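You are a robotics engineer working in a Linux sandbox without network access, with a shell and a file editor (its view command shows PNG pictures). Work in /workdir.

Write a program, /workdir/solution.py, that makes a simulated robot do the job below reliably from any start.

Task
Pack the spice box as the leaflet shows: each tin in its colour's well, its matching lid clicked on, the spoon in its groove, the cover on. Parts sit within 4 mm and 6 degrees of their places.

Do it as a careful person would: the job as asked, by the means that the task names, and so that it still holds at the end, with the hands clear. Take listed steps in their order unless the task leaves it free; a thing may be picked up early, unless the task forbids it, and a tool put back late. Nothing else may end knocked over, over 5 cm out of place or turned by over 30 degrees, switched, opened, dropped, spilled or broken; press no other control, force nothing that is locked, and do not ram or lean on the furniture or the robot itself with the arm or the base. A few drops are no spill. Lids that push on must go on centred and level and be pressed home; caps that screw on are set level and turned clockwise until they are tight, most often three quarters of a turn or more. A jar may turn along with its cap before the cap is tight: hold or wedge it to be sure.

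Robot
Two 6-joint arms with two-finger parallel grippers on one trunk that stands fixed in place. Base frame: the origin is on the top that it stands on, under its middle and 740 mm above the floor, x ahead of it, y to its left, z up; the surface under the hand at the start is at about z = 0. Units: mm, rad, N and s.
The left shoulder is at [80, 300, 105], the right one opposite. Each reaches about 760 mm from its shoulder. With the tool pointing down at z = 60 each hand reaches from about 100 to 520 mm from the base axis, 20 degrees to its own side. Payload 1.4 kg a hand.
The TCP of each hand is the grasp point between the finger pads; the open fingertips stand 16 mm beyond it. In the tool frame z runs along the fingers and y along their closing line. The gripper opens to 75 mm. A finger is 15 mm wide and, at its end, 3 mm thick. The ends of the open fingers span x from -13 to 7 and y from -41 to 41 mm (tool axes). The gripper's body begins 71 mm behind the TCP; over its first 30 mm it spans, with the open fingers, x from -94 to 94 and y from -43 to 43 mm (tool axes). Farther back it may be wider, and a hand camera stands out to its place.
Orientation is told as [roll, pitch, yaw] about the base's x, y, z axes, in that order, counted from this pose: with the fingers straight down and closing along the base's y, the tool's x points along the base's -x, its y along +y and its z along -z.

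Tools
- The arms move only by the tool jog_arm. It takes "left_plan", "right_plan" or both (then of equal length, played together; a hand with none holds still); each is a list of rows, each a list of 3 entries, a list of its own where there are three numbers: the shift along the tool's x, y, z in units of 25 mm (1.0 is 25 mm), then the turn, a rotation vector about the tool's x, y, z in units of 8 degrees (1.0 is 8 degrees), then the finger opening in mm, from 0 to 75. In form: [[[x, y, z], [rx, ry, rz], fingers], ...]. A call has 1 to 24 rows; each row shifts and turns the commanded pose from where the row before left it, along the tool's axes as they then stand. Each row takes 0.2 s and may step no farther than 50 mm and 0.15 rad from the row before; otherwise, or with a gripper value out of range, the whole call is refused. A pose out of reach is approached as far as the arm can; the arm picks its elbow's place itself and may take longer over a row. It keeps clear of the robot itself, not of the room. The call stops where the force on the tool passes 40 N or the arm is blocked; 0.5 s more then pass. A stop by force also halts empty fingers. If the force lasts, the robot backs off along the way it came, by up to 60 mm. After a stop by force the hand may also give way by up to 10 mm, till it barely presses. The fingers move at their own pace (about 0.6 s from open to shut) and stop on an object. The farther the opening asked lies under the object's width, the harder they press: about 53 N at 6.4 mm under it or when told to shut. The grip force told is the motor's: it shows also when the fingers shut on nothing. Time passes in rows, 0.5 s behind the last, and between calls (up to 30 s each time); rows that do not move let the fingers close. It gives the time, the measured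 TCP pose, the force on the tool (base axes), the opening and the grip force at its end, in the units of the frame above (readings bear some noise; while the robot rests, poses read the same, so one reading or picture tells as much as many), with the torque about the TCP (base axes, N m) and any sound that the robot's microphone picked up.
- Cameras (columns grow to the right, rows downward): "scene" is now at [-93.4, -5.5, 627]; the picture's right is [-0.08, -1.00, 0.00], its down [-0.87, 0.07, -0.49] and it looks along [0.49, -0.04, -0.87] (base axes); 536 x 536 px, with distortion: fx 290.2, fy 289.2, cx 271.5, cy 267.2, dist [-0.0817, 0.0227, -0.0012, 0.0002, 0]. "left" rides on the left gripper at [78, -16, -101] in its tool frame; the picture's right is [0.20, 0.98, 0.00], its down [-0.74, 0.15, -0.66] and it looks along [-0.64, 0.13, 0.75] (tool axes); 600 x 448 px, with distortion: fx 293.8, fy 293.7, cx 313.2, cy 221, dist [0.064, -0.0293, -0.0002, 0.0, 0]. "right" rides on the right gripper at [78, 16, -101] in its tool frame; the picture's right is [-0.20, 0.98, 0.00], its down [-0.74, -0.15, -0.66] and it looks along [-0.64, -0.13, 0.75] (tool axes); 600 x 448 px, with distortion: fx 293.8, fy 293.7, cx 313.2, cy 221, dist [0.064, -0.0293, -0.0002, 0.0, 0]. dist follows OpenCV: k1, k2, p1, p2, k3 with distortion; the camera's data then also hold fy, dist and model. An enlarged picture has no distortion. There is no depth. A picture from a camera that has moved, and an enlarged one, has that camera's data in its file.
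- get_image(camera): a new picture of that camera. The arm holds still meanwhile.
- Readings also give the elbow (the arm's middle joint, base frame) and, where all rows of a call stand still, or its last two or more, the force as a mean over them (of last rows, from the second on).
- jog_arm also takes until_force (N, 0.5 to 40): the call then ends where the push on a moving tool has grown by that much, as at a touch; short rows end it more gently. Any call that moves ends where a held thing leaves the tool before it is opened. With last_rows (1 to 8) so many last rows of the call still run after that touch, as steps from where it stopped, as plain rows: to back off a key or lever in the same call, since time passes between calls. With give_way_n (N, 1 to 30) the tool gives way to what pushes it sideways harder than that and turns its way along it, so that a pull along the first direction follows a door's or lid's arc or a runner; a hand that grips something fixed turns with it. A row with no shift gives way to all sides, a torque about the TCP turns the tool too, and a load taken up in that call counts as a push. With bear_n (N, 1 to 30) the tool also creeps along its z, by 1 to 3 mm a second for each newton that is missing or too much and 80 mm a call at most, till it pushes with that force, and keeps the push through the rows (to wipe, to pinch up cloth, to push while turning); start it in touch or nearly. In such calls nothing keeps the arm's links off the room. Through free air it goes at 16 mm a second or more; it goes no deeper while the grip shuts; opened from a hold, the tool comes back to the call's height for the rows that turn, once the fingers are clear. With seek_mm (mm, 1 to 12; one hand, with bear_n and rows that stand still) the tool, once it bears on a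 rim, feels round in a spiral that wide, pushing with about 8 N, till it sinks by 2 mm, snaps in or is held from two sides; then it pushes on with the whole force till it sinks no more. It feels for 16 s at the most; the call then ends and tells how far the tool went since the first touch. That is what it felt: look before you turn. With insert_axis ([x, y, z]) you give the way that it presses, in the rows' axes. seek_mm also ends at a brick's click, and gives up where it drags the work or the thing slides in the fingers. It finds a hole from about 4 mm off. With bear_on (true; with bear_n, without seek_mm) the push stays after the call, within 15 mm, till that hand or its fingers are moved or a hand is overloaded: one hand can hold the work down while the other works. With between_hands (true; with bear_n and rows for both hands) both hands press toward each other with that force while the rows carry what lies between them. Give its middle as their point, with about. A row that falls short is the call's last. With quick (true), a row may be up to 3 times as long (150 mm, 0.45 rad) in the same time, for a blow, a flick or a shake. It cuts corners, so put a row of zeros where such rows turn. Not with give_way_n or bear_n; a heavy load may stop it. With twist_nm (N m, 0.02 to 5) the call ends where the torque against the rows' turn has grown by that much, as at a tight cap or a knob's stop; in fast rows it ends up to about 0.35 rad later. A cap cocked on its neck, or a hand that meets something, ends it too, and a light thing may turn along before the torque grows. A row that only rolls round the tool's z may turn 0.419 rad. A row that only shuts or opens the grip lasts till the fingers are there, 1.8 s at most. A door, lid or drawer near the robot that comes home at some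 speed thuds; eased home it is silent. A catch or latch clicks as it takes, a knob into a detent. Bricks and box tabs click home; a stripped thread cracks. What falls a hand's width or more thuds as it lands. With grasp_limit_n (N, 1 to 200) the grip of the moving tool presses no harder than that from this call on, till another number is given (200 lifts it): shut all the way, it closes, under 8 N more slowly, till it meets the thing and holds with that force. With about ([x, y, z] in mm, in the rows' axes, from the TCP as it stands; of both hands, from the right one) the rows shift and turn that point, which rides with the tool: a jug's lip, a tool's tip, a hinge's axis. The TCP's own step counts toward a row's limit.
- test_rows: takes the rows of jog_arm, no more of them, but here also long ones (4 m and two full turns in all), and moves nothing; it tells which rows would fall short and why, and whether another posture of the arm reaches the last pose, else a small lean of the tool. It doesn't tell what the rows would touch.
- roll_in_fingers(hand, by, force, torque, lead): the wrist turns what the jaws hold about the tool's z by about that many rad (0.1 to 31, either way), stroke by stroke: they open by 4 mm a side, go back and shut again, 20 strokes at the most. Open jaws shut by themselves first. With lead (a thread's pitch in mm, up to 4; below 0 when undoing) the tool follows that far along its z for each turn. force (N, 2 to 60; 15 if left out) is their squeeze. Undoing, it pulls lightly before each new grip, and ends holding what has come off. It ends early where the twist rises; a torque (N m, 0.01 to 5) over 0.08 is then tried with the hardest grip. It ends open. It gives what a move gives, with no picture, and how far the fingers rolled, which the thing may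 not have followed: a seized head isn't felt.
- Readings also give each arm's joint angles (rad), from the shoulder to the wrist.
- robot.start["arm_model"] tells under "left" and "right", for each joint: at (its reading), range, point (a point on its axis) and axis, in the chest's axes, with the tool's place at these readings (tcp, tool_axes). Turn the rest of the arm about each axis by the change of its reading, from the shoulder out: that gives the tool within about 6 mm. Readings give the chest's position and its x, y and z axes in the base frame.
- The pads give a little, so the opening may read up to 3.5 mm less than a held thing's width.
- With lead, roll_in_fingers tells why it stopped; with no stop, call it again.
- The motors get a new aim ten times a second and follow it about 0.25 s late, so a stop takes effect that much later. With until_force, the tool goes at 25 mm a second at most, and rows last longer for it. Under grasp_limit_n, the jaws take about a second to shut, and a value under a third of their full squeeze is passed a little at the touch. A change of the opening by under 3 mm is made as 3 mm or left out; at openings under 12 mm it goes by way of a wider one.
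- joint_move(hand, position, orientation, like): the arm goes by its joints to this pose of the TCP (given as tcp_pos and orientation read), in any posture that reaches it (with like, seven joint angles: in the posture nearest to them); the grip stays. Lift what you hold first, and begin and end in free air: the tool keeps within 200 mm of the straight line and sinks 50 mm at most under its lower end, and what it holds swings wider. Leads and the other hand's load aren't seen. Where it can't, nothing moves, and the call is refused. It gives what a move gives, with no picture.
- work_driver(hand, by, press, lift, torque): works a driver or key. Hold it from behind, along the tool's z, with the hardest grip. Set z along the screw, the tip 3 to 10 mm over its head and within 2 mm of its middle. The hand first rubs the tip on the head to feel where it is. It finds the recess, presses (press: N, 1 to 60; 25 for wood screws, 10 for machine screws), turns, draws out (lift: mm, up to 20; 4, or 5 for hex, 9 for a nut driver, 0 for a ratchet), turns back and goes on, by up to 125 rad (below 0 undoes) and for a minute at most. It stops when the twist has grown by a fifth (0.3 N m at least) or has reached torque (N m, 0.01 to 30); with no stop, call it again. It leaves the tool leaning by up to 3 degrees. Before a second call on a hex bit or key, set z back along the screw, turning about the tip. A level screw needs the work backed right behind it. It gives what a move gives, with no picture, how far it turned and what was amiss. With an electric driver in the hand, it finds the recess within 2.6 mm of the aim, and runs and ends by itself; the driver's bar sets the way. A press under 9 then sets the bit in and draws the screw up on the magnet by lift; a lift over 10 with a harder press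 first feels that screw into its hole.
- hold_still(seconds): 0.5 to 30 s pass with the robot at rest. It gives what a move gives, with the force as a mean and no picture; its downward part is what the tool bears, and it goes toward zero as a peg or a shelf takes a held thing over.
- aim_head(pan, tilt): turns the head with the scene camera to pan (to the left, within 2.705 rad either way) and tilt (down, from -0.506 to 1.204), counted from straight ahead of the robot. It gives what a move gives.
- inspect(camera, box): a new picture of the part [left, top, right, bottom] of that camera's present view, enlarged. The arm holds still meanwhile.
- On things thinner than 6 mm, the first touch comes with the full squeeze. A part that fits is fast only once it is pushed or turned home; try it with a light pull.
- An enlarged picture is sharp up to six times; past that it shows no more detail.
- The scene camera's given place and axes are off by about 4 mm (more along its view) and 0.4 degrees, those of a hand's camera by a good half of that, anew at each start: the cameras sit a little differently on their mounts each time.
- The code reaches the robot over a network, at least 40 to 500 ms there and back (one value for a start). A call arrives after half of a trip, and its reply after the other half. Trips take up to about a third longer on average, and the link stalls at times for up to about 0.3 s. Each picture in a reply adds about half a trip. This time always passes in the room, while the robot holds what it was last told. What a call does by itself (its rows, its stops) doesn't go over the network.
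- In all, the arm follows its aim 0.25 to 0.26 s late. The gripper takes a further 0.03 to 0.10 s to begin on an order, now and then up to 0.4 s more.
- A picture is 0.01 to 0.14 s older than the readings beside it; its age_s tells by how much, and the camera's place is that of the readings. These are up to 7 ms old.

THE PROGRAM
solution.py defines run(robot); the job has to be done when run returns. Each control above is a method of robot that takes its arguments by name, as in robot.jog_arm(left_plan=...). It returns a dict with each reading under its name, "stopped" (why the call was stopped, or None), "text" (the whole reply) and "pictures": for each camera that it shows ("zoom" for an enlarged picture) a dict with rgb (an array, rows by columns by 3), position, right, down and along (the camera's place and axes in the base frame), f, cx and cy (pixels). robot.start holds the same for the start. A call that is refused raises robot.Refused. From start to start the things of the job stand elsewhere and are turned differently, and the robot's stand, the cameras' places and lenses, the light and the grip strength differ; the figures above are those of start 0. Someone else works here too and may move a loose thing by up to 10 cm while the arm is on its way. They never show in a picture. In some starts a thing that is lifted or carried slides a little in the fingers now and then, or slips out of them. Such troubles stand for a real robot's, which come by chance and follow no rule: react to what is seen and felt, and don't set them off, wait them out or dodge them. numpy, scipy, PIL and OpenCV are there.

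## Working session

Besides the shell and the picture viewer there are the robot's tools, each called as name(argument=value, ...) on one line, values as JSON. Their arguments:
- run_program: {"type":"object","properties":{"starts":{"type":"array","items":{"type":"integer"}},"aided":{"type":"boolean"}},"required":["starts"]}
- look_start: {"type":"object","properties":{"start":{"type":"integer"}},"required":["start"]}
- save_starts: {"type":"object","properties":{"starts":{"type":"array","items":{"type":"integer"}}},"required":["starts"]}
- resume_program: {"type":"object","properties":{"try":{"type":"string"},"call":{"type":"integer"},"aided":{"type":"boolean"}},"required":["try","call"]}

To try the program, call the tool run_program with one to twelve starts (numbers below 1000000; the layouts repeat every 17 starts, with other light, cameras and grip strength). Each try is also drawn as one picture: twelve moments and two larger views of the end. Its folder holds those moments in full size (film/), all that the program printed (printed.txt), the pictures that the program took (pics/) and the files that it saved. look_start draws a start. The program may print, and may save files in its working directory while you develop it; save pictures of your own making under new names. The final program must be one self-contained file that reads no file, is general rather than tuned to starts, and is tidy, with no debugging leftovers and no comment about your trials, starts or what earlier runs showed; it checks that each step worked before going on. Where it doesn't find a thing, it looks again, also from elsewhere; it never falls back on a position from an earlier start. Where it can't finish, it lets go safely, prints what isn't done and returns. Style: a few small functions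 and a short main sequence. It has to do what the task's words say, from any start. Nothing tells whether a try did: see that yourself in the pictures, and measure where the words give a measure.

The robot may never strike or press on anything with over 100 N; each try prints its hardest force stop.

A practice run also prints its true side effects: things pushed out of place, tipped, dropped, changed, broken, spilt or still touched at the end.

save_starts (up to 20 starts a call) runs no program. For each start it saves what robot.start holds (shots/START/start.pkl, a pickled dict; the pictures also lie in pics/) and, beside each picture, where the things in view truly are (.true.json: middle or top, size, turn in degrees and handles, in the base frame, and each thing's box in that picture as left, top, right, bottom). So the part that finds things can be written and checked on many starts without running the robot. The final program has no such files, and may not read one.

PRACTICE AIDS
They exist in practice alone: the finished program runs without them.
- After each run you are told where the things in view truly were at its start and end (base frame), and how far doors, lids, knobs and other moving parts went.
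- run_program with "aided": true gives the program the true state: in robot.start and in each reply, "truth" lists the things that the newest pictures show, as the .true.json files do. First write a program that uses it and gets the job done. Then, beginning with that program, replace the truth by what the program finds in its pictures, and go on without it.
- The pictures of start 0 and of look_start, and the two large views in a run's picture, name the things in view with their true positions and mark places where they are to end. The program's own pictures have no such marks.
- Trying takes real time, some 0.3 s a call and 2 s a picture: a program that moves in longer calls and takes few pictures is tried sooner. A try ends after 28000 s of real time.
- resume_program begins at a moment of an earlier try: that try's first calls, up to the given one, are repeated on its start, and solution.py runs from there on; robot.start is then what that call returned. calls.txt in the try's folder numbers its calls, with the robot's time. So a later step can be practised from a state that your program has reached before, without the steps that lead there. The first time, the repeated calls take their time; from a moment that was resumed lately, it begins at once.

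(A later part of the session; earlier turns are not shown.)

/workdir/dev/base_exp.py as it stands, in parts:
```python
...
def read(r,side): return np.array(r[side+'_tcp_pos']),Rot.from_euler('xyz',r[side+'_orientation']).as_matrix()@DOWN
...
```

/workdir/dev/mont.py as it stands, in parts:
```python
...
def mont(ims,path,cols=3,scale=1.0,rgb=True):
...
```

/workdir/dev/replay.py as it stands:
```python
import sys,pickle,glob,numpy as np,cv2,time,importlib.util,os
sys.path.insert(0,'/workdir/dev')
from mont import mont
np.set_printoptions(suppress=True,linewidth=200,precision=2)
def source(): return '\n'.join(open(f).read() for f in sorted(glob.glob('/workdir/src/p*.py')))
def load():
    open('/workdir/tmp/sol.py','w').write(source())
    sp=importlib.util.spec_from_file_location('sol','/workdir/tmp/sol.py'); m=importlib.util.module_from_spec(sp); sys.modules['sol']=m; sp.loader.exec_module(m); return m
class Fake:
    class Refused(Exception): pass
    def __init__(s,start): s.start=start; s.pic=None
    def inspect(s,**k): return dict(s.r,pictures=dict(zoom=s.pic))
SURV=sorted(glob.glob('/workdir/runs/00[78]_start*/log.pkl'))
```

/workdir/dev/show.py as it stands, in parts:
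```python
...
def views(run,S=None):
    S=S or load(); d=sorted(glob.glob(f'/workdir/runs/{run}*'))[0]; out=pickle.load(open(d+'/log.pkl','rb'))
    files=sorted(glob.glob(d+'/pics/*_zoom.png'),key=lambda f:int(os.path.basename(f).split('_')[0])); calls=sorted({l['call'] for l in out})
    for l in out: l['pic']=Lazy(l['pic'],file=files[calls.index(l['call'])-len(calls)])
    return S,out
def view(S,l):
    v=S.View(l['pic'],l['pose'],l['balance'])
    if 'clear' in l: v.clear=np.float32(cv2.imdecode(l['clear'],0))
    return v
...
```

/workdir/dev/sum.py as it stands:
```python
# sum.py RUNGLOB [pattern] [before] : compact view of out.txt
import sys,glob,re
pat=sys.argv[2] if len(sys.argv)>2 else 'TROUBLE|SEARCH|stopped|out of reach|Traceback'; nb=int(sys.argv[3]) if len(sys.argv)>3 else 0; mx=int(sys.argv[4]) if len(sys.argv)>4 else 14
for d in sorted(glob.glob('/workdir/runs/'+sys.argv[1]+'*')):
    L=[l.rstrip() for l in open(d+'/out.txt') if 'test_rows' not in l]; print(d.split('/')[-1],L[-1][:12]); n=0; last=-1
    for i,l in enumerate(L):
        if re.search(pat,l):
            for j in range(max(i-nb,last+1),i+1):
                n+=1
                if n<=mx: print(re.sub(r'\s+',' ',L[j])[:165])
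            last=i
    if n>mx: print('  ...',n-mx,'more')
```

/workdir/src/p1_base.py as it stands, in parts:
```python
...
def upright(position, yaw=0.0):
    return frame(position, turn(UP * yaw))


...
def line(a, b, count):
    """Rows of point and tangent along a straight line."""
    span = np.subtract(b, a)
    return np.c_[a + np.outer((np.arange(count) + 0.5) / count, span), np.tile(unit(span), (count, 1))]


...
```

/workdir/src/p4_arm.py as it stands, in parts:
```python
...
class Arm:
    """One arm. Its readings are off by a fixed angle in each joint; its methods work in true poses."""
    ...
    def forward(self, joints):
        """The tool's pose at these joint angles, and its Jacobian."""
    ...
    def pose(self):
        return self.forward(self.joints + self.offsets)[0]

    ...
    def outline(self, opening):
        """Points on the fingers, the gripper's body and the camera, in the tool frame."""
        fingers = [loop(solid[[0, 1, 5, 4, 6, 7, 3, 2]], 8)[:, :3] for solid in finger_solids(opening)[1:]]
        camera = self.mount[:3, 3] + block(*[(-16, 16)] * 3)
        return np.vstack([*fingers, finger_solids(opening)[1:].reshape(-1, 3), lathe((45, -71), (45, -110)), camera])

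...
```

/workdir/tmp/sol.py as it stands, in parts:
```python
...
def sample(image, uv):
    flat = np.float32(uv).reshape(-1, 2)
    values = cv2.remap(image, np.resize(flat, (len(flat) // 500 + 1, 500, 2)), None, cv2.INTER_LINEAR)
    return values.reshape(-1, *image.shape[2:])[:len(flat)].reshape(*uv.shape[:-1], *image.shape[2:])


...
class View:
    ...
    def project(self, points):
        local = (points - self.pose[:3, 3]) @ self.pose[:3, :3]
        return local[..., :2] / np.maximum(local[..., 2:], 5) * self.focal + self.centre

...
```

```bash
cd /workdir; for r in 100 105; do grep -v test_rows runs/020_start$r/out.txt | sed -n '/advance spoon/,/not where/p' | tr -s ' ' | cut -c1-160 | head -36; done
```

```text
 720.1 #628 == advance spoon [600.8 187.8 -8.6]
 720.1 #629 pick left spoon [597.6 194.7 13. ] yaw -61 lean 35 roll -1
 723.3 #630 move l travel [597.6 194.7 58. ] err [-1.2 -0.5 0.9] [ 0. -0.2 -0.1] F [-2.1, 0.4, -0.2] w 34.30
 723.3 #631 fit look_at spoon v199 0.94/175 sc0.52 d [-0.1 -6.9 7.5] [ 0.6 -1.1 1.2] at [600.7 180.9 -1.2]
 724.9 #632 move l pick [597.1 187.6 45.5] err [-1.8 0.3 -6. ] [-0. 0.8 -0.1] F [1.8, 0.4, -0.4] w 34.30
 724.9 #633 fit look_at spoon v200 0.95/175 sc0.52 d [-2.4 -3.7 0.1] [-0.3 0.6 -0.3] at [598.3 177.2 -1.1]
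 726.2 #634 move l pick [594.8 184. 20.5] err [-1.3 -0.6 -1.1] [-0.1 0.4 0.1] F [2.5, 0.0, -0.1] w 34.30
 726.2 #635 fit look_at spoon v201 0.92/175 sc0.48 d [-1.2 0.4 -0.5] [-0.1 0.4 0.1] at [597.1 177.6 -1.6]
 728.8 #637 move l pick [593.4 183.3 44.6] err [1.7 0. 4.3] [-0.2 -0.8 -0.1] F [-3.5, 0.4, 0.3] w 11.10
 728.8 #638 fit look_at_load spoon v202 0.64/108 sc0.51 d [-1.4 -0.4 0.7] [ 0.6 -0.5 -2.4] at [597.3 176. 28.1]
 728.8 #638 seat spoon
 732.6 #640 move l travel [291.3 106.3 85.5] err [1.9 0.8 2.4] [ 0. 0.2 -0.2] F [0.3, 0.1, 1.4] w 11.10
 732.6 #641 fit look_at_load spoon v203 0.85/127 sc0.29 d [1.7 0.4 0. ] [ 0.1 -0.2 3.1] at [292.6 100.5 66.6]
 732.6 #641 fit sight_box box v203 1.00/59 sc0.07 d [-2.8 -2.3 -0. ] [-0.1 0.5 -0.3] at [377.9 90.1 -1.6]
 734.2 #642 move l line_up [287. 104.1 63.4] err [ 2.5 -0.2 0.1] [ 0. -0.1 0.3] F [-0.4, 0.2, 0.2] w 11.10
 734.2 #643 fit look_at_load spoon v204 0.86/127 sc0.19 d [-0.4 0. -0.5] [ 0.1 0.5 -0.4] at [288.5 97.3 41.8]
 734.2 #643 fit sight_box box v204 0.95/62 sc0.06 d [0.6 1.4 0.3] [-0.2 0.1 0.1] at [378.5 91.5 -1.3]
 735.5 #644 move l line_up [287.3 105.4 54. ] err [ 0.8 -0. 0.4] [-0.1 0.1 0.1] F [0.8, -1.2, 0.2] w 11.10
 735.5 #645 fit look_at_load spoon v205 0.87/131 sc0.17 d [-0.1 -0.2 0. ] [ 0.1 -0.2 0. ] at [287.5 98.5 33.2]
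 735.5 #645 fit sight_box box v205 0.93/75 sc0.15 d [0.6 0.7 1.3] [-0.1 -0.2 0.1] at [379.2 92.2 -0.1]
 735.5 #645 press_home from [ 0.1 -0.8 13.6 -0. 0.2 0.1]
 737.6 #646 move l press_home [287.7 106. 37.9] err [-0. 0.4 2.1] [ 0. 0.3 -0. ] F [-0.8, 0.9, 4.1] w 11.10
 738.4 #647 move l press_home [287.6 106.5 40. ] err [ 0. -0.2 0.5] [ 0. -0. -0.] F [-0.3, -0.1, 0.4] w 11.10
 738.4 #647 let_go yaw -95 lean 35 roll -0 in box [-0.2 -0.2 -0.4] F [-0.3, -0.1, 0.4]
 739.3 #648 move l let_go [287.6 106.3 40.5] err [-0.1 -0.2 0.1] [ 0. -0. -0.] F [-0.1, 0.6, -0.3] w 11.10
 741.8 #650 move l let_go [287.9 105.8 85.6] err [ -8.1 7.9 -14.1] [2.8 2.6 0.1] F [0.8, -0.8, -7.6] w 19.70
 741.8 #651 fit confirm spoon v206 0.45/84 sc0.00 d [-5.1 -2.1 -0.1] [ 1. -2.2 -4.1] at [282.3 97.2 19.5]
 741.8 #651 TROUBLE the spoon does not lie in its seat
 741.8 #651 == advance spoon [282.3 97.2 19.5]
 741.8 #652 pick left spoon [282.5 104.3 41.3] yaw -100 lean 34 roll 3
 744.0 #653 move l travel [282.5 104.3 86.3] err [ 2.6 -1. 7.1] [-0.8 -1.1 0.3] F [0.0, -0.5, -0.5] w 34.00
 744.0 #654 fit look_at spoon v207 0.52/91 sc0.04 d [-12.4 1.1 7.1] [ 1.4 -1.5 -1.1] at [269.9 98.2 26.7]
 744.0 #655 spot spoonNone
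 744.0 #655 TROUBLE the spoon is not where it was
 744.0 #655 == advance spoon None
 744.0 #655 SEARCH spoon
1008.5 #683 == advance spoon [553.7 175.9 -6.9]
1008.5 #684 pick left spoon [552.1 182.9 14.9] yaw -75 lean 34 roll -1
1012.1 #685 move l travel [552.1 182.9 59.9] err [-1. 1.6 -0.3] [ 0.3 -0.1 -0.1] F [-2.1, 1.1, -0.7] w 34.10
1012.1 #686 fit look_at spoon v230 0.90/170 sc0.37 d [-2.3 -3.9 3.1] [-1.5 -0.2 -0.5] at [551.4 172. -3.8]
1014.1 #687 move l pick [549.9 179.3 43. ] err [-2.3 -0.9 -3.2] [0.1 0.6 0.1] F [0.7, 0.0, 0.6] w 34.10
1014.1 #688 fit look_at spoon v231 0.87/162 sc0.38 d [-0.6 -2.4 1.2] [-0.1 0.4 -0.2] at [550.8 169.6 -2.6]
1016.2 #689 move l pick [549.4 176.9 19.2] err [ 0.6 -0.3 0.1] [ 0.1 -0.3 0. ] F [1.9, -0.6, 0.6] w 34.10
1016.2 #690 fit look_at spoon v232 0.85/162 sc0.26 d [-0.2 -0.4 -1.3] [-0.2 0.4 -0. ] at [550.6 169.1 -3.8]
1019.9 #692 move l pick [548.5 176.6 41.5] err [-0.3 0.5 -1.6] [0. 0.2 0.1] F [1.9, -0.5, -0.1] w 11.10
1019.9 #693 fit look_at_load spoon v233 0.70/118 sc0.30 d [-2. -1.7 1.6] [-1.8 -0.4 -4. ] at [547.7 168.4 19.7]
1019.9 #693 seat spoon
1024.4 #695 move l travel [297.1 115.6 86.5] err [ 0.5 -2.8 1.9] [-0.3 0.2 0.1] F [0.9, -0.1, -0.2] w 11.00
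1024.4 #696 fit look_at_load spoon v234 0.81/120 sc0.32 d [2.7 1.2 1. ] [ 0.3 -0.1 4.4] at [298.5 105.3 68.1]
1024.4 #696 fit sight_box box v234 0.95/57 sc0.19 d [-1.7 -1.2 0.6] [-0.6 0.3 -0.1] at [385.3 109.1 -0.4]
1026.7 #697 move l line_up [292.9 113.9 63.9] err [-1.1 0. -0.4] [0.3 0.6 0.2] F [-0.3, -1.1, 0.1] w 11.00
1026.7 #698 fit look_at_load spoon v235 0.78/114 sc0.21 d [ 0.6 0.8 -0.9] [1.9 0.2 1.3] at [292.8 107.1 41.8]
1026.7 #698 fit sight_box box v235 0.96/72 sc0.26 d [ 1.5 1.2 -1.1] [-0.8 0.4 0.2] at [386.7 110.4 -1.5]
1028.7 #699 move l line_up [293.9 114.6 54.6] err [-1.2 -0.4 -0.1] [ 0.2 -0. -0.3] F [0.2, -0.4, 1.6] w 11.00
1028.7 #700 fit look_at_load spoon v236 0.82/119 sc0.12 d [-0.2 -0.1 0.1] [0. 0.2 0.1] at [293.6 106.7 33.2]
1028.7 #700 fit sight_box box v236 0.73/63 sc0.20 d [ 0.5 -0.1 0.5] [-0.7 -0.3 -0. ] at [387.2 110.3 -1. ]
1030.7 #701 move l line_up [293.8 114.6 53.2] err [-1. 0.4 0.9] [-0. -0.3 0.2] F [-0.1, -1.0, -0.2] w 11.00
1030.7 #702 fit look_at_load spoon v237 0.86/127 sc0.10 d [-1.1 -1.2 1.4] [-2.6 0.3 -1.6] at [293.3 106.2 33.8]
1030.7 #702 fit sight_box box v237 0.83/70 sc0.19 d [ 0. -0.3 -0.1] [-0.9 0.2 -0.1] at [387.3 110. -1.1]
1032.7 #703 move l line_up [294.8 114.8 52.8] err [-0.9 0.1 -0.9] [ 0.1 0.1 -0.1] F [-0.8, 1.3, -1.5] w 11.00
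1032.7 #703 press_home from [-0.9 0.1 12.1 0.1 0.1 -0.1]
1034.4 #704 move l press_home [294.8 114.8 36.8] err [ 0.4 -0.9 3. ] [-0.2 0.1 0. ] F [-0.3, 0.5, 1.0] w 11.00
1035.5 #705 move l press_home [295.2 113.9 39.7] err [-0.2 -0.4 0.4] [-0. 0. -0.1] F [0.8, 0.3, 1.9] w 11.00
1035.5 #705 let_go yaw -88 lean 35 roll -0 in box [1.4 0.1 0.4] F [0.8, 0.3, 1.9]
1036.8 #706 move l let_go [295. 113.5 40.1] err [-0.5 -0.4 -0.1] [-0. 0. -0.1] F [-0.2, 0.4, 0.5] w 11.00
1039.8 #708 move l let_go [294.5 113.5 85.1] err [ -9.2 7.7 -17.9] [2.6 3.2 0.4] F [1.1, -0.1, -7.7] w 19.50
1039.8 #709 fit confirm spoon v238 0.49/89 sc0.02 d [ 2.9 -3.4 -2.6] [-0.6 -3.3 -2.8] at [298.3 103.4 16.6]
1039.8 #709 TROUBLE the spoon does not lie in its seat
1039.8 #709 == advance spoon [298.3 103.4 16.6]
1039.8 #710 pick left spoon [297.2 111.5 38. ] yaw -93 lean 36 roll 4
1043.0 #711 move l travel [297.2 111.5 83. ] err [-15.1 14.2 -18.2] [4.2 5.1 2. ] F [0.7, 0.1, -7.4] w 19.70
1043.0 #712 fit look_at spoon v239 0.61/106 sc-0.04 d [ 0.8 -8.7 -5.8] [ 1.5 -0.9 1.9] at [299.1 94.7 10.8]
```

```bash
cd /workdir && python dev/sum.py 020_start10[1-5] 'TROUBLE.*(met some|stopped|in the fingers)' 3 20
```

```text
020_start101 1179.2 #963 
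 734.1 #637 fit look_at orange lid v215 0.92/94 sc0.66 d [ 0.1 0.3 -0.9] [-0. 0.1 1. ] at [691.5 296.6 -14.6]
 737.6 #638 > jog_arm {} {'stopped': 'stopped in row 12 (left hand): the force on the tool passed its limit at 43 N (the readings are from after the stop); the comma
 737.6 #638 move l pick [682.5 297.3 11.7] err [-89.1 -87.2 75.9] [-18.9 14.1 -14.6] F [-0.5, 0.0, 0.7] w 40.00
 737.6 #638 TROUBLE the fingers met something at the orange lid
 746.0 #644 fit look_at orange lid v217 0.89/91 sc0.68 d [ 0.2 -0.7 -1.4] [0.2 0.3 1.1] at [691.2 294.6 -14.9]
 749.2 #645 > jog_arm {} {'stopped': 'stopped in row 11 (left hand): the force on the tool passed its limit at 41 N (the readings are from after the stop); the comma
 749.2 #645 move l pick [682.9 294.7 12.1] err [-95.3 -62.9 67.3] [-18.2 16.2 -10.5] F [0.1, 0.0, 1.0] w 40.00
 749.2 #645 TROUBLE the fingers met something at the orange lid
020_start102 1378.7 #1125
 181.7 #121 fit look_at black tin v50 0.98/130 sc0.81 d [-9.4 2.9 7.7] [ 0.2 1. -1.3] at [ 171.5 -246.9 1.5]
 182.7 #122 > jog_arm {} {'left hand out of reach, approached as far as the arm can': 'row 1 (row 1: the arm would meet the other arm; short by 8.0 mm and 0.017 rad)
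 182.7 #122 move l pick [ 174.3 -240.1 67.6] err [ 8.9 -4. 18.7] [-1. -0.3 1.3] F [-0.8, 1.0, 0.2] w 64.00
 182.7 #122 TROUBLE the fingers met something at the black tin
 247.2 #188 seat yellow tin
 248.9 #190 > jog_arm {} {'stopped': 'stopped in row 4 (left hand): the held thing left the tool; the commanded pose is now the measured one', 'stopped in row 4 (lef
 248.9 #190 move l travel [461.6 150.7 87.9] err [-71.6 79. 23.1] [ 1.2 0.6 39.5] F [-0.8, -0.5, -1.4] w 0.00
 248.9 #190 TROUBLE the yellow tin is not in the fingers
 359.5 #294 seat black lid
 361.7 #296 > jog_arm {} {'stopped': 'stopped in row 5 (left hand): the held thing left the tool; the commanded pose is now the measured one', 'stopped in row 5 (lef
 361.7 #296 move l travel [452.1 87.9 108.6] err [ 22. -77.5 4. ] [-0.5 -0.7 -8.5] F [2.0, -1.0, 1.5] w 0.00
 361.7 #296 TROUBLE the black lid is not in the fingers
020_start103  975.8 #793 
 653.0 #539 move l pick [667.9 203.7 21.7] err [-74.5 -62.9 57.6] [-11.4 12. -10.3] F [-20.1, -0.4, 21.7] w 41.80
 653.0 #540 fit look_at purple lid v171 0.90/92 sc0.81 d [-1.8 4.4 -2.8] [-0. 0.2 -0.3] at [674.3 206.1 -8.1]
 656.0 #541 move l pick [666.1 208.1 18.9] err [-72.9 -65.7 58.8] [-12.6 11.6 -10.7] F [-26.1, 0.8, 22.8] w 41.90
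 657.1 #542 TROUBLE the purple lid is not in the fingers
 879.7 #725 fit look_at cover v232 0.91/125 sc0.20 d [-1.1 1. 0.1] [0.1 0.2 0.2] at [ 254.1 -142.4 2.6]
 883.0 #727 > jog_arm {} {'stopped': 'stopped in row 2 (left hand): the held thing left the tool; the commanded pose is now the measured one', 'stopped in row 2 (lef
 883.0 #727 move l pick [ 253.7 -138.3 102.8] err [ 5.2 -7.1 11.8] [-2.6 -1. 0. ] F [-0.3, 0.5, -1.0] w 0.00
 883.0 #727 TROUBLE the cover is not in the fingers
020_start104 1366.3 #1083
 554.4 #468 fit look_at orange tin v148 0.98/130 sc0.62 d [ 0. 0.2 -0.1] [0. 0. 0.4] at [ 162.6 -351.8 1.4]
 555.6 #469 > jog_arm {} {'right hand out of reach, approached as far as the arm can': "row 1 (row 1: the arm would meet the robot's body; short by 10.0 mm and 0.0 r
 555.6 #469 move r pick [ 160.6 -355.7 43.6] err [ 1.8 -2.6 27.4] [-0.4 -0.4 -0.1] F [0.8, -1.4, 1.0] w 64.10
 555.6 #469 TROUBLE the fingers met something at the orange tin
 605.9 #548 seat orange tin
 608.4 #550 > jog_arm {} {'stopped': 'stopped in row 6 (left hand): the held thing left the tool; the commanded pose is now the measured one', 'stopped in row 6 (lef
 608.4 #550 move l travel [366.3 153.9 93. ] err [ -98.8 -127.9 20.9] [ -0.5 -0.6 -32.7] F [0.3, -0.8, 0.0] w 0.00
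 608.4 #550 TROUBLE the orange tin is not in the fingers
 786.9 #684 pick left purple lid [661.2 249.1 17.2] yaw -4 lean 37 roll -0
 790.8 #685 > jog_arm {} {'stopped': 'stopped in row 14 (left hand): the force on the tool passed its limit at 40 N (the readings are from after the stop); the comma
 790.8 #685 move l travel [661.2 249.1 62.2] err [ 4.1 14.2 36.3] [-0.4 -3.3 1.7] F [-0.1, 0.9, 2.1] w 39.40
 790.8 #685 TROUBLE the left arm was stopped on its way
 947.4 #813 seat spoon
 949.9 #815 > jog_arm {} {'stopped': 'stopped in row 5 (left hand): the held thing left the tool; the commanded pose is now the measured one', 'stops so far': '1, th
 949.9 #815 move l travel [313.8 114.4 84.2] err [249.6 99.8 38.7] [ -1.6 -12.1 16.7] F [1.3, 0.4, 0.4] w 0.00
 949.9 #815 TROUBLE the spoon is not in the fingers
020_start105 1482.9 #953 
 158.3 #82 > jog_arm {} {'stopped': 'stopped in row 1 (right hand): the held thing left the tool; the commanded pose is now the measured one', 'stopped in row 1 (rig
 158.3 #82 move r set_down [197.4 -3.6 31.8] err [ 1.1 4.1 24.5] [ 1.2 -0.2 0.4] F [0.1, -0.4, 2.0] w 0.00
 158.3 #82 let_go yaw 64 lean 19 roll -1 in box [-265.6 -95.8 6.7] F [0.1, -0.4, 2.0]
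 158.3 #82 TROUBLE the black tin is not in the fingers
 414.2 #264 seat brown tin
 417.2 #266 > jog_arm {} {'stopped': 'stopped in row 5 (left hand): the held thing left the tool; the commanded pose is now the measured one', 'stopped in row 5 (lef
 417.2 #266 move l travel [402.9 52.3 93.4] err [-23. 260.5 30.3] [ 0.8 0.8 34.2] F [-1.4, -0.3, -1.1] w 0.00
 417.2 #266 TROUBLE the brown tin is not in the fingers
```

```bash
cd /workdir && grep -v test_rows runs/020_start103/out.txt | awk '$1>640 && $1<658' | tr -s ' ' | cut -c1-170; python - <<'E'
import pickle,numpy as np
np.set_printoptions(suppress=True,precision=2,linewidth=200)
for m in pickle.load(open('runs/020_start103/moves.pkl','rb')):
    if 645<m[1]<657: print(m[1],'way',m[2],'goal-q',m[3],'q',m[8],m[9])
E
grep -E "^(53[5-9]|54[01])\b" runs/020_start103/calls.txt | cut -c1-200; python -c "
import pickle,glob
s=pickle.load(open(glob.glob('/workdir/shots/*/start.pkl')[0],'rb')); print(s['arm_model']['left']['range'])"; python dev/show.py 020_start103 169 170 171 172
```

```text
 641.4 #533 move l let_go [350.3 53.2 112.7] err [-0.6 0.6 -2.9] [ 0.4 0.4 -0.1] F [-0.2, 0.9, -0.2] w 26.30
 641.4 #533 == advance purple lid [673.3 200.5 -8.9]
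 641.4 #534 pick left purple lid [665.1 202.4 18.1] yaw -13 lean 40 roll 0
 647.3 #535 move l travel [665.1 202.4 63.1] err [-71.5 -67.5 22.7] [ -8. 12.5 -10.1] F [-19.6, -2.7, 9.9] w 41.50
 647.3 #536 fit look_at purple lid v169 0.88/90 sc0.81 d [ 3.4 -0.1 4.9] [ 0.3 -0.8 -2.1] at [676.6 200.5 -4. ]
 650.1 #537 move l pick [668.3 202.5 48. ] err [-74.2 -65.7 35.4] [-9.4 12.5 -9.7] F [-19.2, -3.4, 14.3] w 41.60
 650.1 #538 fit look_at purple lid v170 0.90/92 sc0.81 d [-0.5 1.2 -1.3] [0.2 0. 0.1] at [676.2 201.7 -5.3]
 653.0 #539 move l pick [667.9 203.7 21.7] err [-74.5 -62.9 57.6] [-11.4 12. -10.3] F [-20.1, -0.4, 21.7] w 41.80
 653.0 #540 fit look_at purple lid v171 0.90/92 sc0.81 d [-1.8 4.4 -2.8] [-0. 0.2 -0.3] at [674.3 206.1 -8.1]
 656.0 #541 move l pick [666.1 208.1 18.9] err [-72.9 -65.7 58.8] [-12.6 11.6 -10.7] F [-26.1, 0.8, 22.8] w 41.90
 657.1 #542 TROUBLE the purple lid is not in the fingers
 657.1 #542 == advance purple lid None
 657.1 #542 SEARCH purple lid
647.3 way [-1.  1. -1. -1. -1. -1.] goal-q [-0.08  0.05  0.05 -0.29  0.2  -0.02] q [ 0.23  0.94  0.64  0.98  1.33 -0.  ] [-19.6   -2.7    9.9   -0.22   0.07  -0.47]
650.1 way [-1.    1.    0.39 -1.    1.   -1.  ] goal-q [-0.07  0.08  0.04 -0.3   0.22 -0.03] q [ 0.22  0.93  0.67  0.95  1.28 -0.03] [-19.2   -3.4   14.3   -0.32   0.09  -0.47]
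653.0 way [-1.  1.  1. -1.  1. -1.] goal-q [-0.05  0.12  0.05 -0.33  0.26 -0.03] q [ 0.2   0.89  0.78  0.88  1.24 -0.03] [-20.1   -0.4   21.7   -0.47   0.1   -0.58]
656.0 way [-1.    1.    0.43 -1.    1.   -1.  ] goal-q [-0.05  0.12  0.04 -0.32  0.28 -0.03] q [ 0.19  0.87  0.83  0.84  1.21 -0.03] [-26.1    0.8   22.8   -0.54  -0.01  -0.63]
535 647.3 s jog_arm
536 647.5 s inspect
537 650.1 s jog_arm
538 650.3 s inspect
539 653.0 s jog_arm
540 653.1 s inspect
541 656.0 s jog_arm
[[-2.58309, 3.01942], [-1.53589, 2.05949], [0.0, 0.0], [0.03491, 3.05433], [-1.53589, 1.53589], [0.03491, 3.10669], [-2.05949, 2.05949]]
```

View /workdir/tmp/a.png

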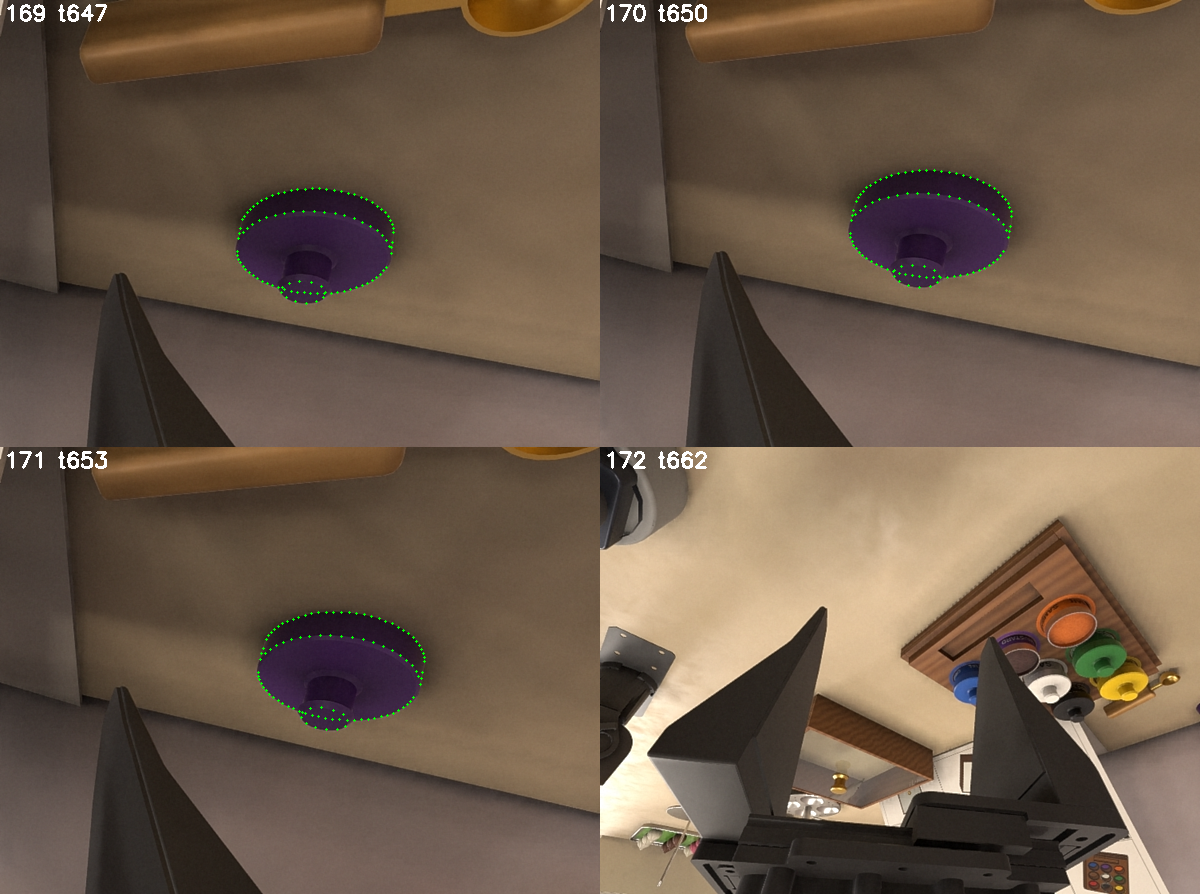

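```bash
cd /workdir && python - <<'E'
import sys; sys.path.insert(0,'dev')
from show import *
S,L=views('020_start103')
ims=[L[i]['pic']['rgb'] for i in (3,4,5,13,14,15)]
for im,i in zip(ims,(3,4,5,13,14,15)): cv2.putText(im,str(i),(4,20),0,.7,(255,255,255),2)
mont(ims,'tmp/a.png',3,.85)
E
ls runs/020_start103/film | head -20; cat runs/020_start103/*.json 2>/dev/null | head -5; ls shots | head -30; grep -l -i leaflet shots/*/pics/*.true.json | head -3
```

```text
00_0s.png
01_34s.png
02_96s.png
03_123s.png
04_174s.png
05_239s.png
06_331s.png
07_457s.png
08_631s.png
09_737s.png
10_862s.png
11_976s.png
0
1
10
11
12
13
14
15
16
2
3
4
5
6
7
8
9
```

View /workdir/tmp/a.png

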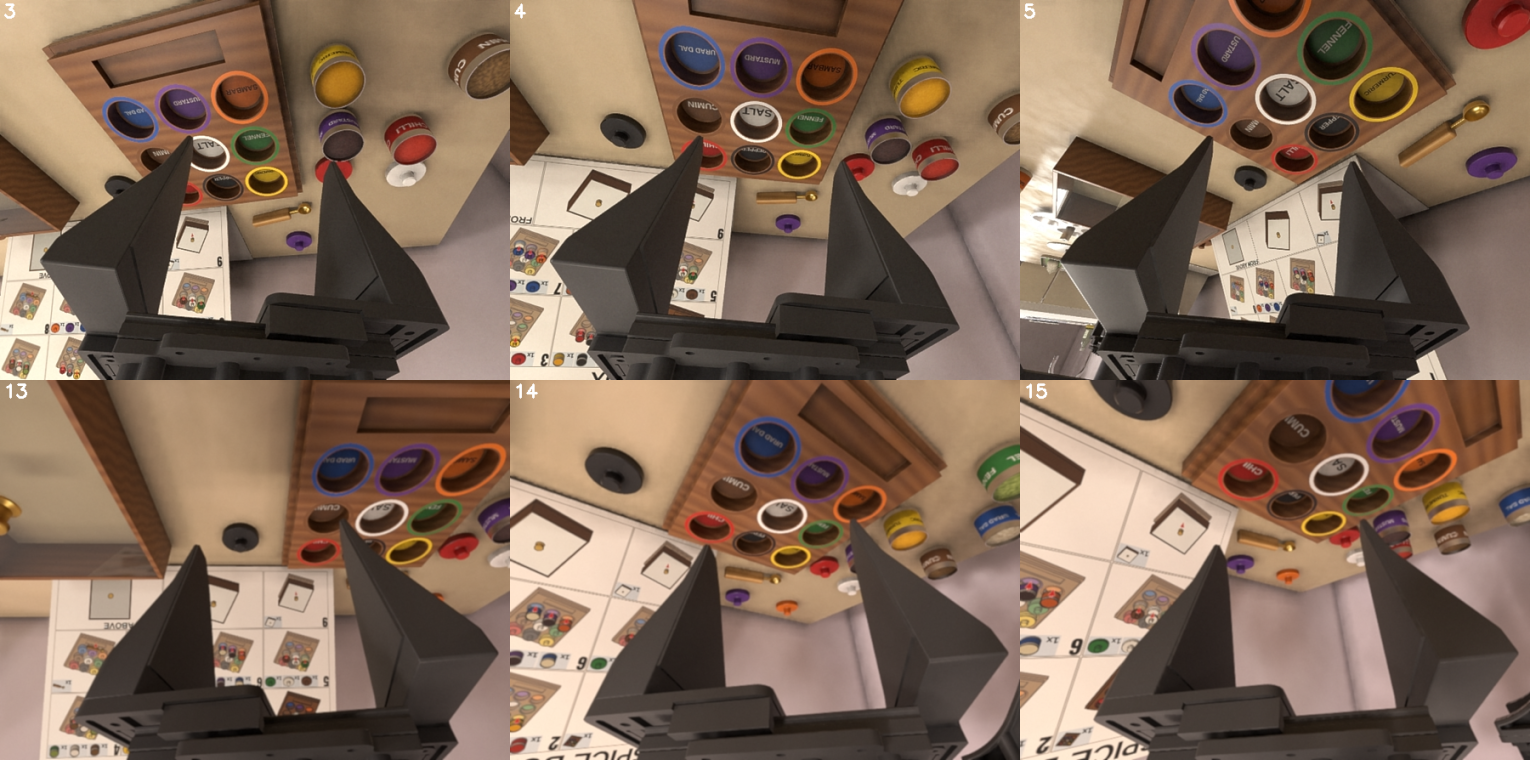

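View /workdir/runs/020_start103/film.png

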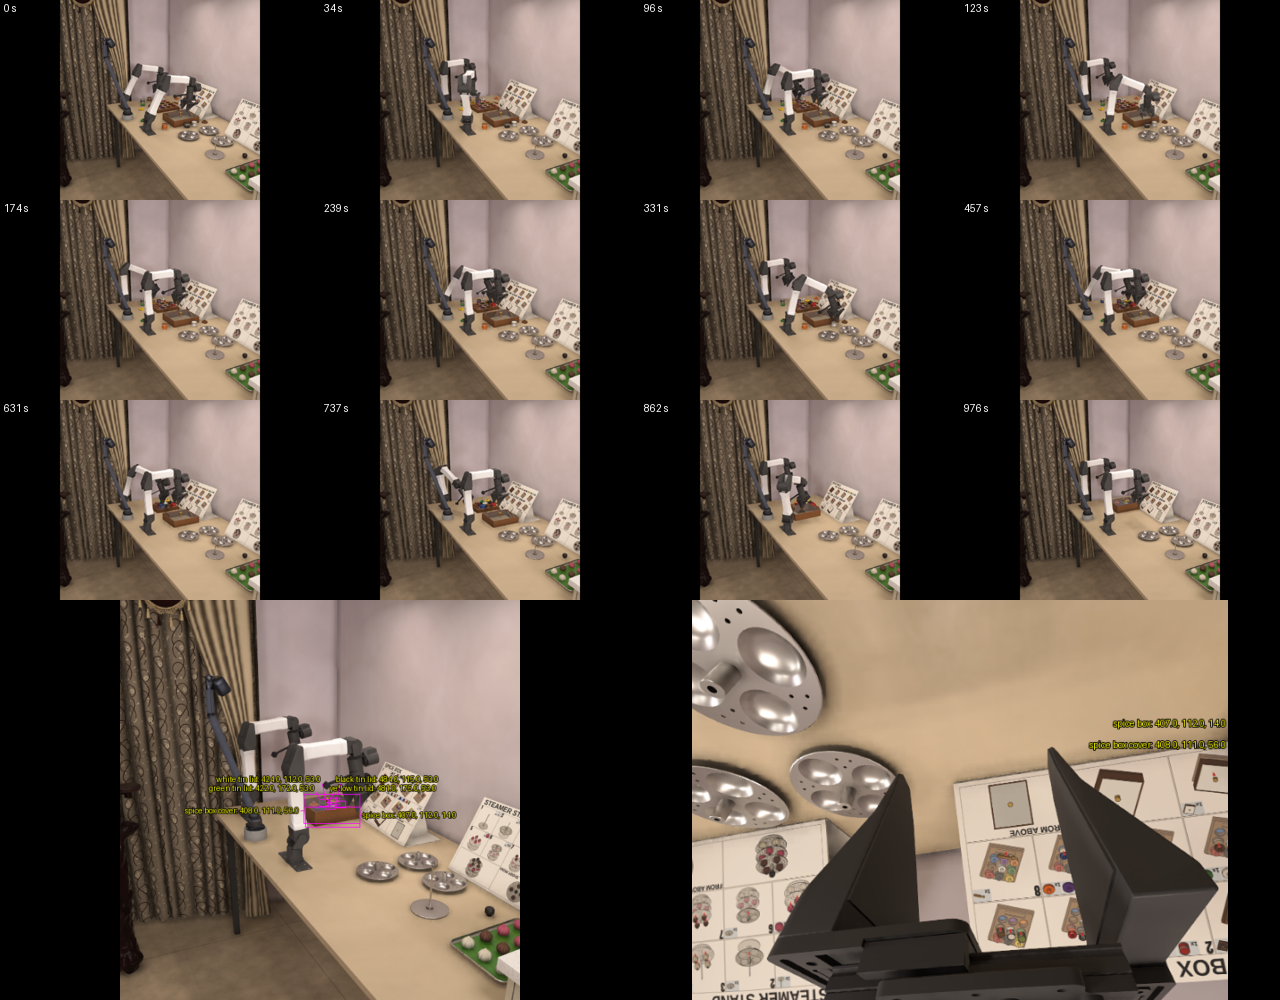

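```bash
cd /workdir && cat > tmp/lf.py <<'E'
import sys; sys.path.insert(0,'/workdir/dev')
from show import *
def survey(run,S):
    L=views(run,S)[1]; st=pickle.load(open('/workdir/shots/0/start.pkl','rb')); V=[]
    arms=[S.Arm(Fake(st),s) for s in ('left','right')]
    for l in L[:19]:
        k=l['side']=='right'; l['pose']=arms[k].forward(l['joints']+L[0]['offsets'][k])[0]@L[0]['mounts'][k]; V.append(view(S,l))
    return L,V
if __name__=='__main__':
    S=load(); ims=[]
    for run in sys.argv[2:]:
        L,V=survey(run,S); z=L[0]['box'][2,3]
        # plane through x=545,z=table leaning by the given slope
        a=np.radians(float(sys.argv[1])); u,w=np.meshgrid(np.arange(200,-340,-1.),np.arange(330,-40,-1.))
        P=np.dstack([545+w*np.cos(a),u,z+w*np.sin(a)])
        for i in (4,5,13,15,18):
            uv=V[i].project(P); im=cv2.remap(L[i]['pic']['rgb'],np.float32(uv),None,cv2.INTER_LINEAR)
            for y in range(-300,200,100): cv2.line(im,(200-y,0),(200-y,370),(0,255,0),1)
            for h in range(0,330,100): cv2.line(im,(0,330-h),(540,330-h),(0,255,0),1)
            ims.append(im)
    mont(ims,'/workdir/tmp/a.png',3,.9)
E
python tmp/lf.py 60 020_start103
```

```text
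Traceback (most recent call last):
  File "/workdir/tmp/lf.py", line 12, in <module>
    L,V=survey(run,S); z=L[0]['box'][2,3]
        ~~~~~~^^^^^^^
  File "/workdir/tmp/lf.py", line 7, in survey
    k=l['side']=='right'; l['pose']=arms[k].forward(l['joints']+L[0]['offsets'][k])[0]@L[0]['mounts'][k]; V.append(view(S,l))
      ~^^^^^^^^
KeyError: 'side'
```

View /workdir/tmp/a.png

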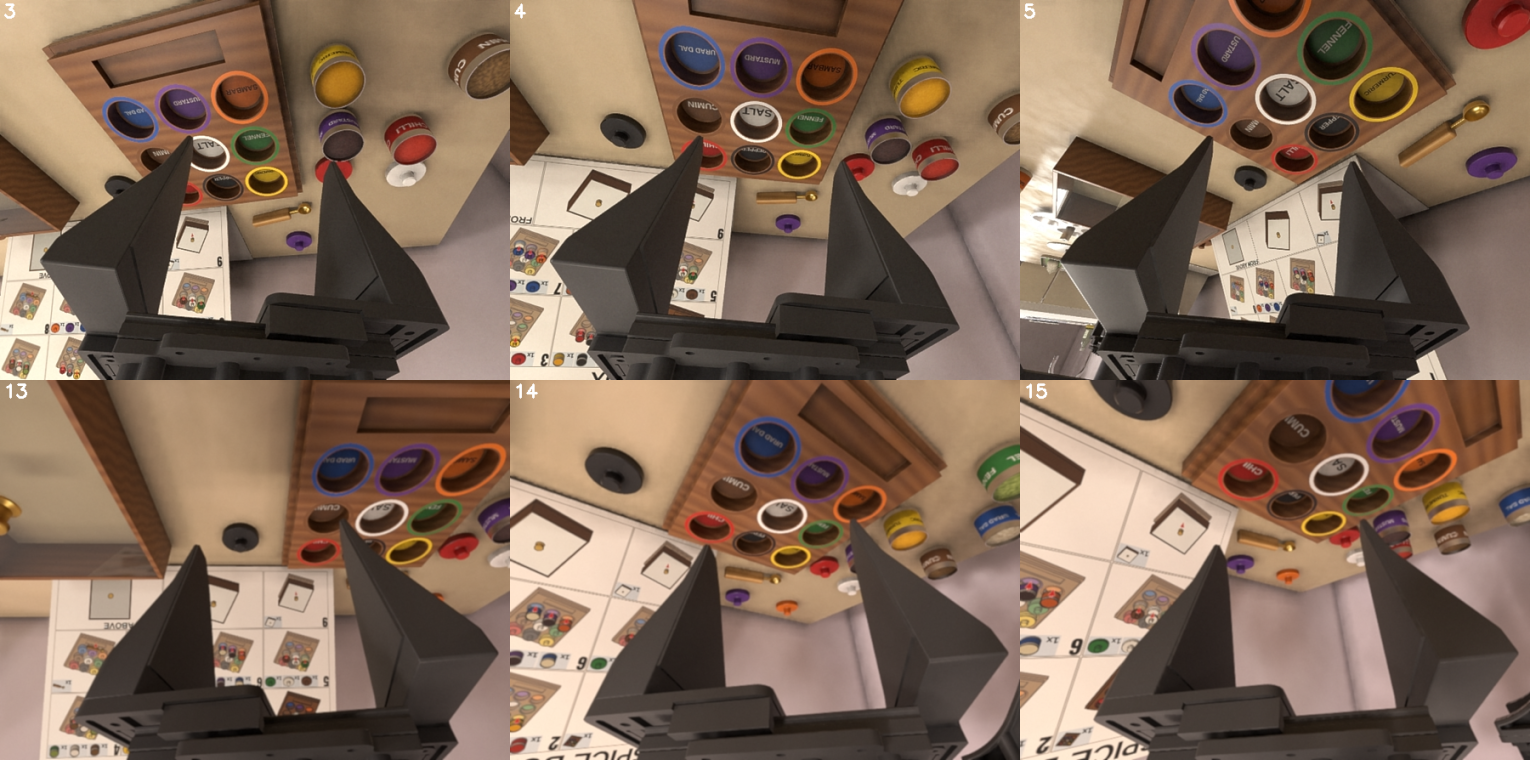

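```bash
cd /workdir && python - <<'E'
s=open('tmp/lf.py').read()
s=s.replace("    for l in L[:19]:","    L=[L[0]]+[l for l in L if 'side' in l][:19]\n    for l in L[1:]:").replace("uv=V[i].project(P); im=cv2.remap(L[i]","uv=V[i].project(P); im=cv2.remap(L[i+1]").replace("(4,5,13,15,18)","(3,4,11,13,14,18)")
open('tmp/lf.py','w').write(s)
E
python tmp/lf.py 60 020_start103
```

```text
(no output)
```

View /workdir/tmp/a.png

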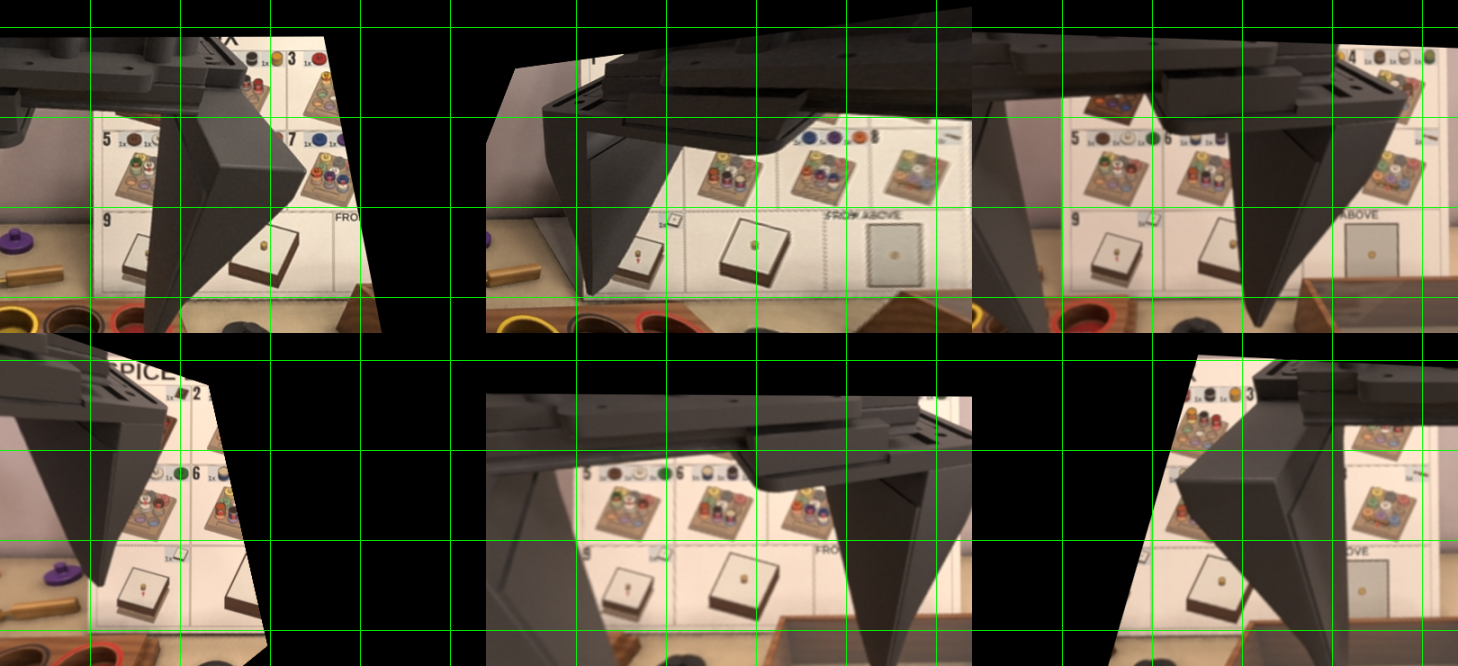

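```bash
cd /workdir && cat > tmp/lf2.py <<'E'
import sys; sys.path.insert(0,'/workdir/tmp')
from lf import *
from scipy.optimize import minimize
S=load()
def model(a,W,H=200):
    t=np.array([np.cos(a),0,np.sin(a)])*H; r=np.array([0,-W,0])
    return np.r_[S.line(t,(0,0,0),20),S.line((0,0,0),r,40),S.line(r,r+t,20)]
for run in sys.argv[1:]:
    L,V=survey(run,S); z=L[0]['box'][2,3]
    def score(p,w):
        P=S.upright((p[0],p[1],z+p[5]),np.radians(p[2]/4)); e=model(np.radians(p[3]/4),p[4]); s=0
        for v in V:
            uv,inw=v.outline(e,P); st=inw*w; seen=S.sample(v.clear,uv+st)*S.sample(v.clear,uv-st); s+=(np.clip((S.sample(v.tone,uv+st)-S.sample(v.tone,uv-st))@[1,0,.5],-.4,.4)*seen).sum()
        return -s+p[5]**2
    p=min([np.array([x,y,0,240,425,0]) for x in range(510,600,12) for y in range(60,150,12)],key=lambda p:score(p,8))
    for w in (8,4,2): p=minimize(score,p,args=(w,),method='Nelder-Mead',options=dict(initial_simplex=np.r_[[p],p+np.eye(6)*w],maxfev=250,xatol=.3,fatol=.2)).x
    print(run,p/[1,1,4,4,1,1],round(score(p,2)),'box',L[0]['box'][:3,3])
E
time python tmp/lf2.py 020_start10{0,1,2,3,4,5} 017_start{17,20,31} 016_start28
```

```text
020_start100 [541.66  95.05  -0.3   63.92 417.     0.46] -104 box [380.46  91.55  -2.41]
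020_start101 [548.01  71.93  -2.03  58.81 425.83   0.77] -125 box [400.88 107.94  -4.36]
020_start102 [538.03  71.61  -2.24  60.73 426.35   0.94] -106 box [379.88  96.53  -6.31]
020_start103 [540.61  98.1    0.3   62.97 422.02   1.09] -100 box [393.2  113.18  -1.72]
020_start104 [555.93  62.21  -3.28  60.6  425.53   0.84] -116 box [401.49  86.96  -2.27]
020_start105 [538.63  83.46   1.43  63.43 417.19   0.42] -95 box [386.59 109.56  -1.39]
017_start17 [539.64  73.87  -1.06  61.21 414.95   0.29] -101 box [381.42  98.42  -2.8 ]
017_start20 [538.86  83.79   1.02  61.74 420.65   0.42] -96 box [387.54 110.42  -2.31]
017_start31 [544.41  84.03  -0.77  61.6  425.06   0.94] -111 box [395.05  92.19  -5.23]
016_start28 [544.3   88.43  -0.72  60.41 428.61   1.33] -87 box [379.76  97.45  -3.68]
real	0m14.147s
user	0m13.215s
sys	0m0.455s
```

```bash
cd /workdir && cat > tmp/ortho.py <<'E'
import sys; sys.path.insert(0,'/workdir/tmp')
from lf import *
S=load(); ims=[]
for run in sys.argv[1:]:
    L,V=survey(run,S); z=L[0]['box'][2,3]
    y,x=np.meshgrid(np.arange(560,-720,-2.),np.arange(820,-40,-2.)); P=np.dstack([x,y,0*x+z]); out=np.zeros((*x.shape,3),np.uint8); best=np.full(x.shape,9e9)
    for v,l in zip(V,L[1:]):
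        uv=np.float32(v.project(P)); ok=(cv2.remap(v.clear,uv,None,1)>.99)&((P-v.pose[:3,3])@v.pose[:3,2]>20); d=np.linalg.norm((P-v.pose[:3,3])[...,:2],axis=2)/v.pose[2,3]
        m=ok&(d<best); out[m]=cv2.remap(l['pic']['rgb'],uv,None,1)[m]; best[m]=d[m]
    for k in range(-600,600,200): cv2.line(out,((560-k)//2,0),((560-k)//2,500),(0,255,0),1)
    for k in range(0,900,200): cv2.line(out,(0,(820-k)//2),(700,(820-k)//2),(0,255,0),1)
    ims.append(out)
mont(ims,'/workdir/tmp/a.png',2,1)
E
python tmp/ortho.py 020_start10{0,1,2,4}
```

```text
(no output)
```

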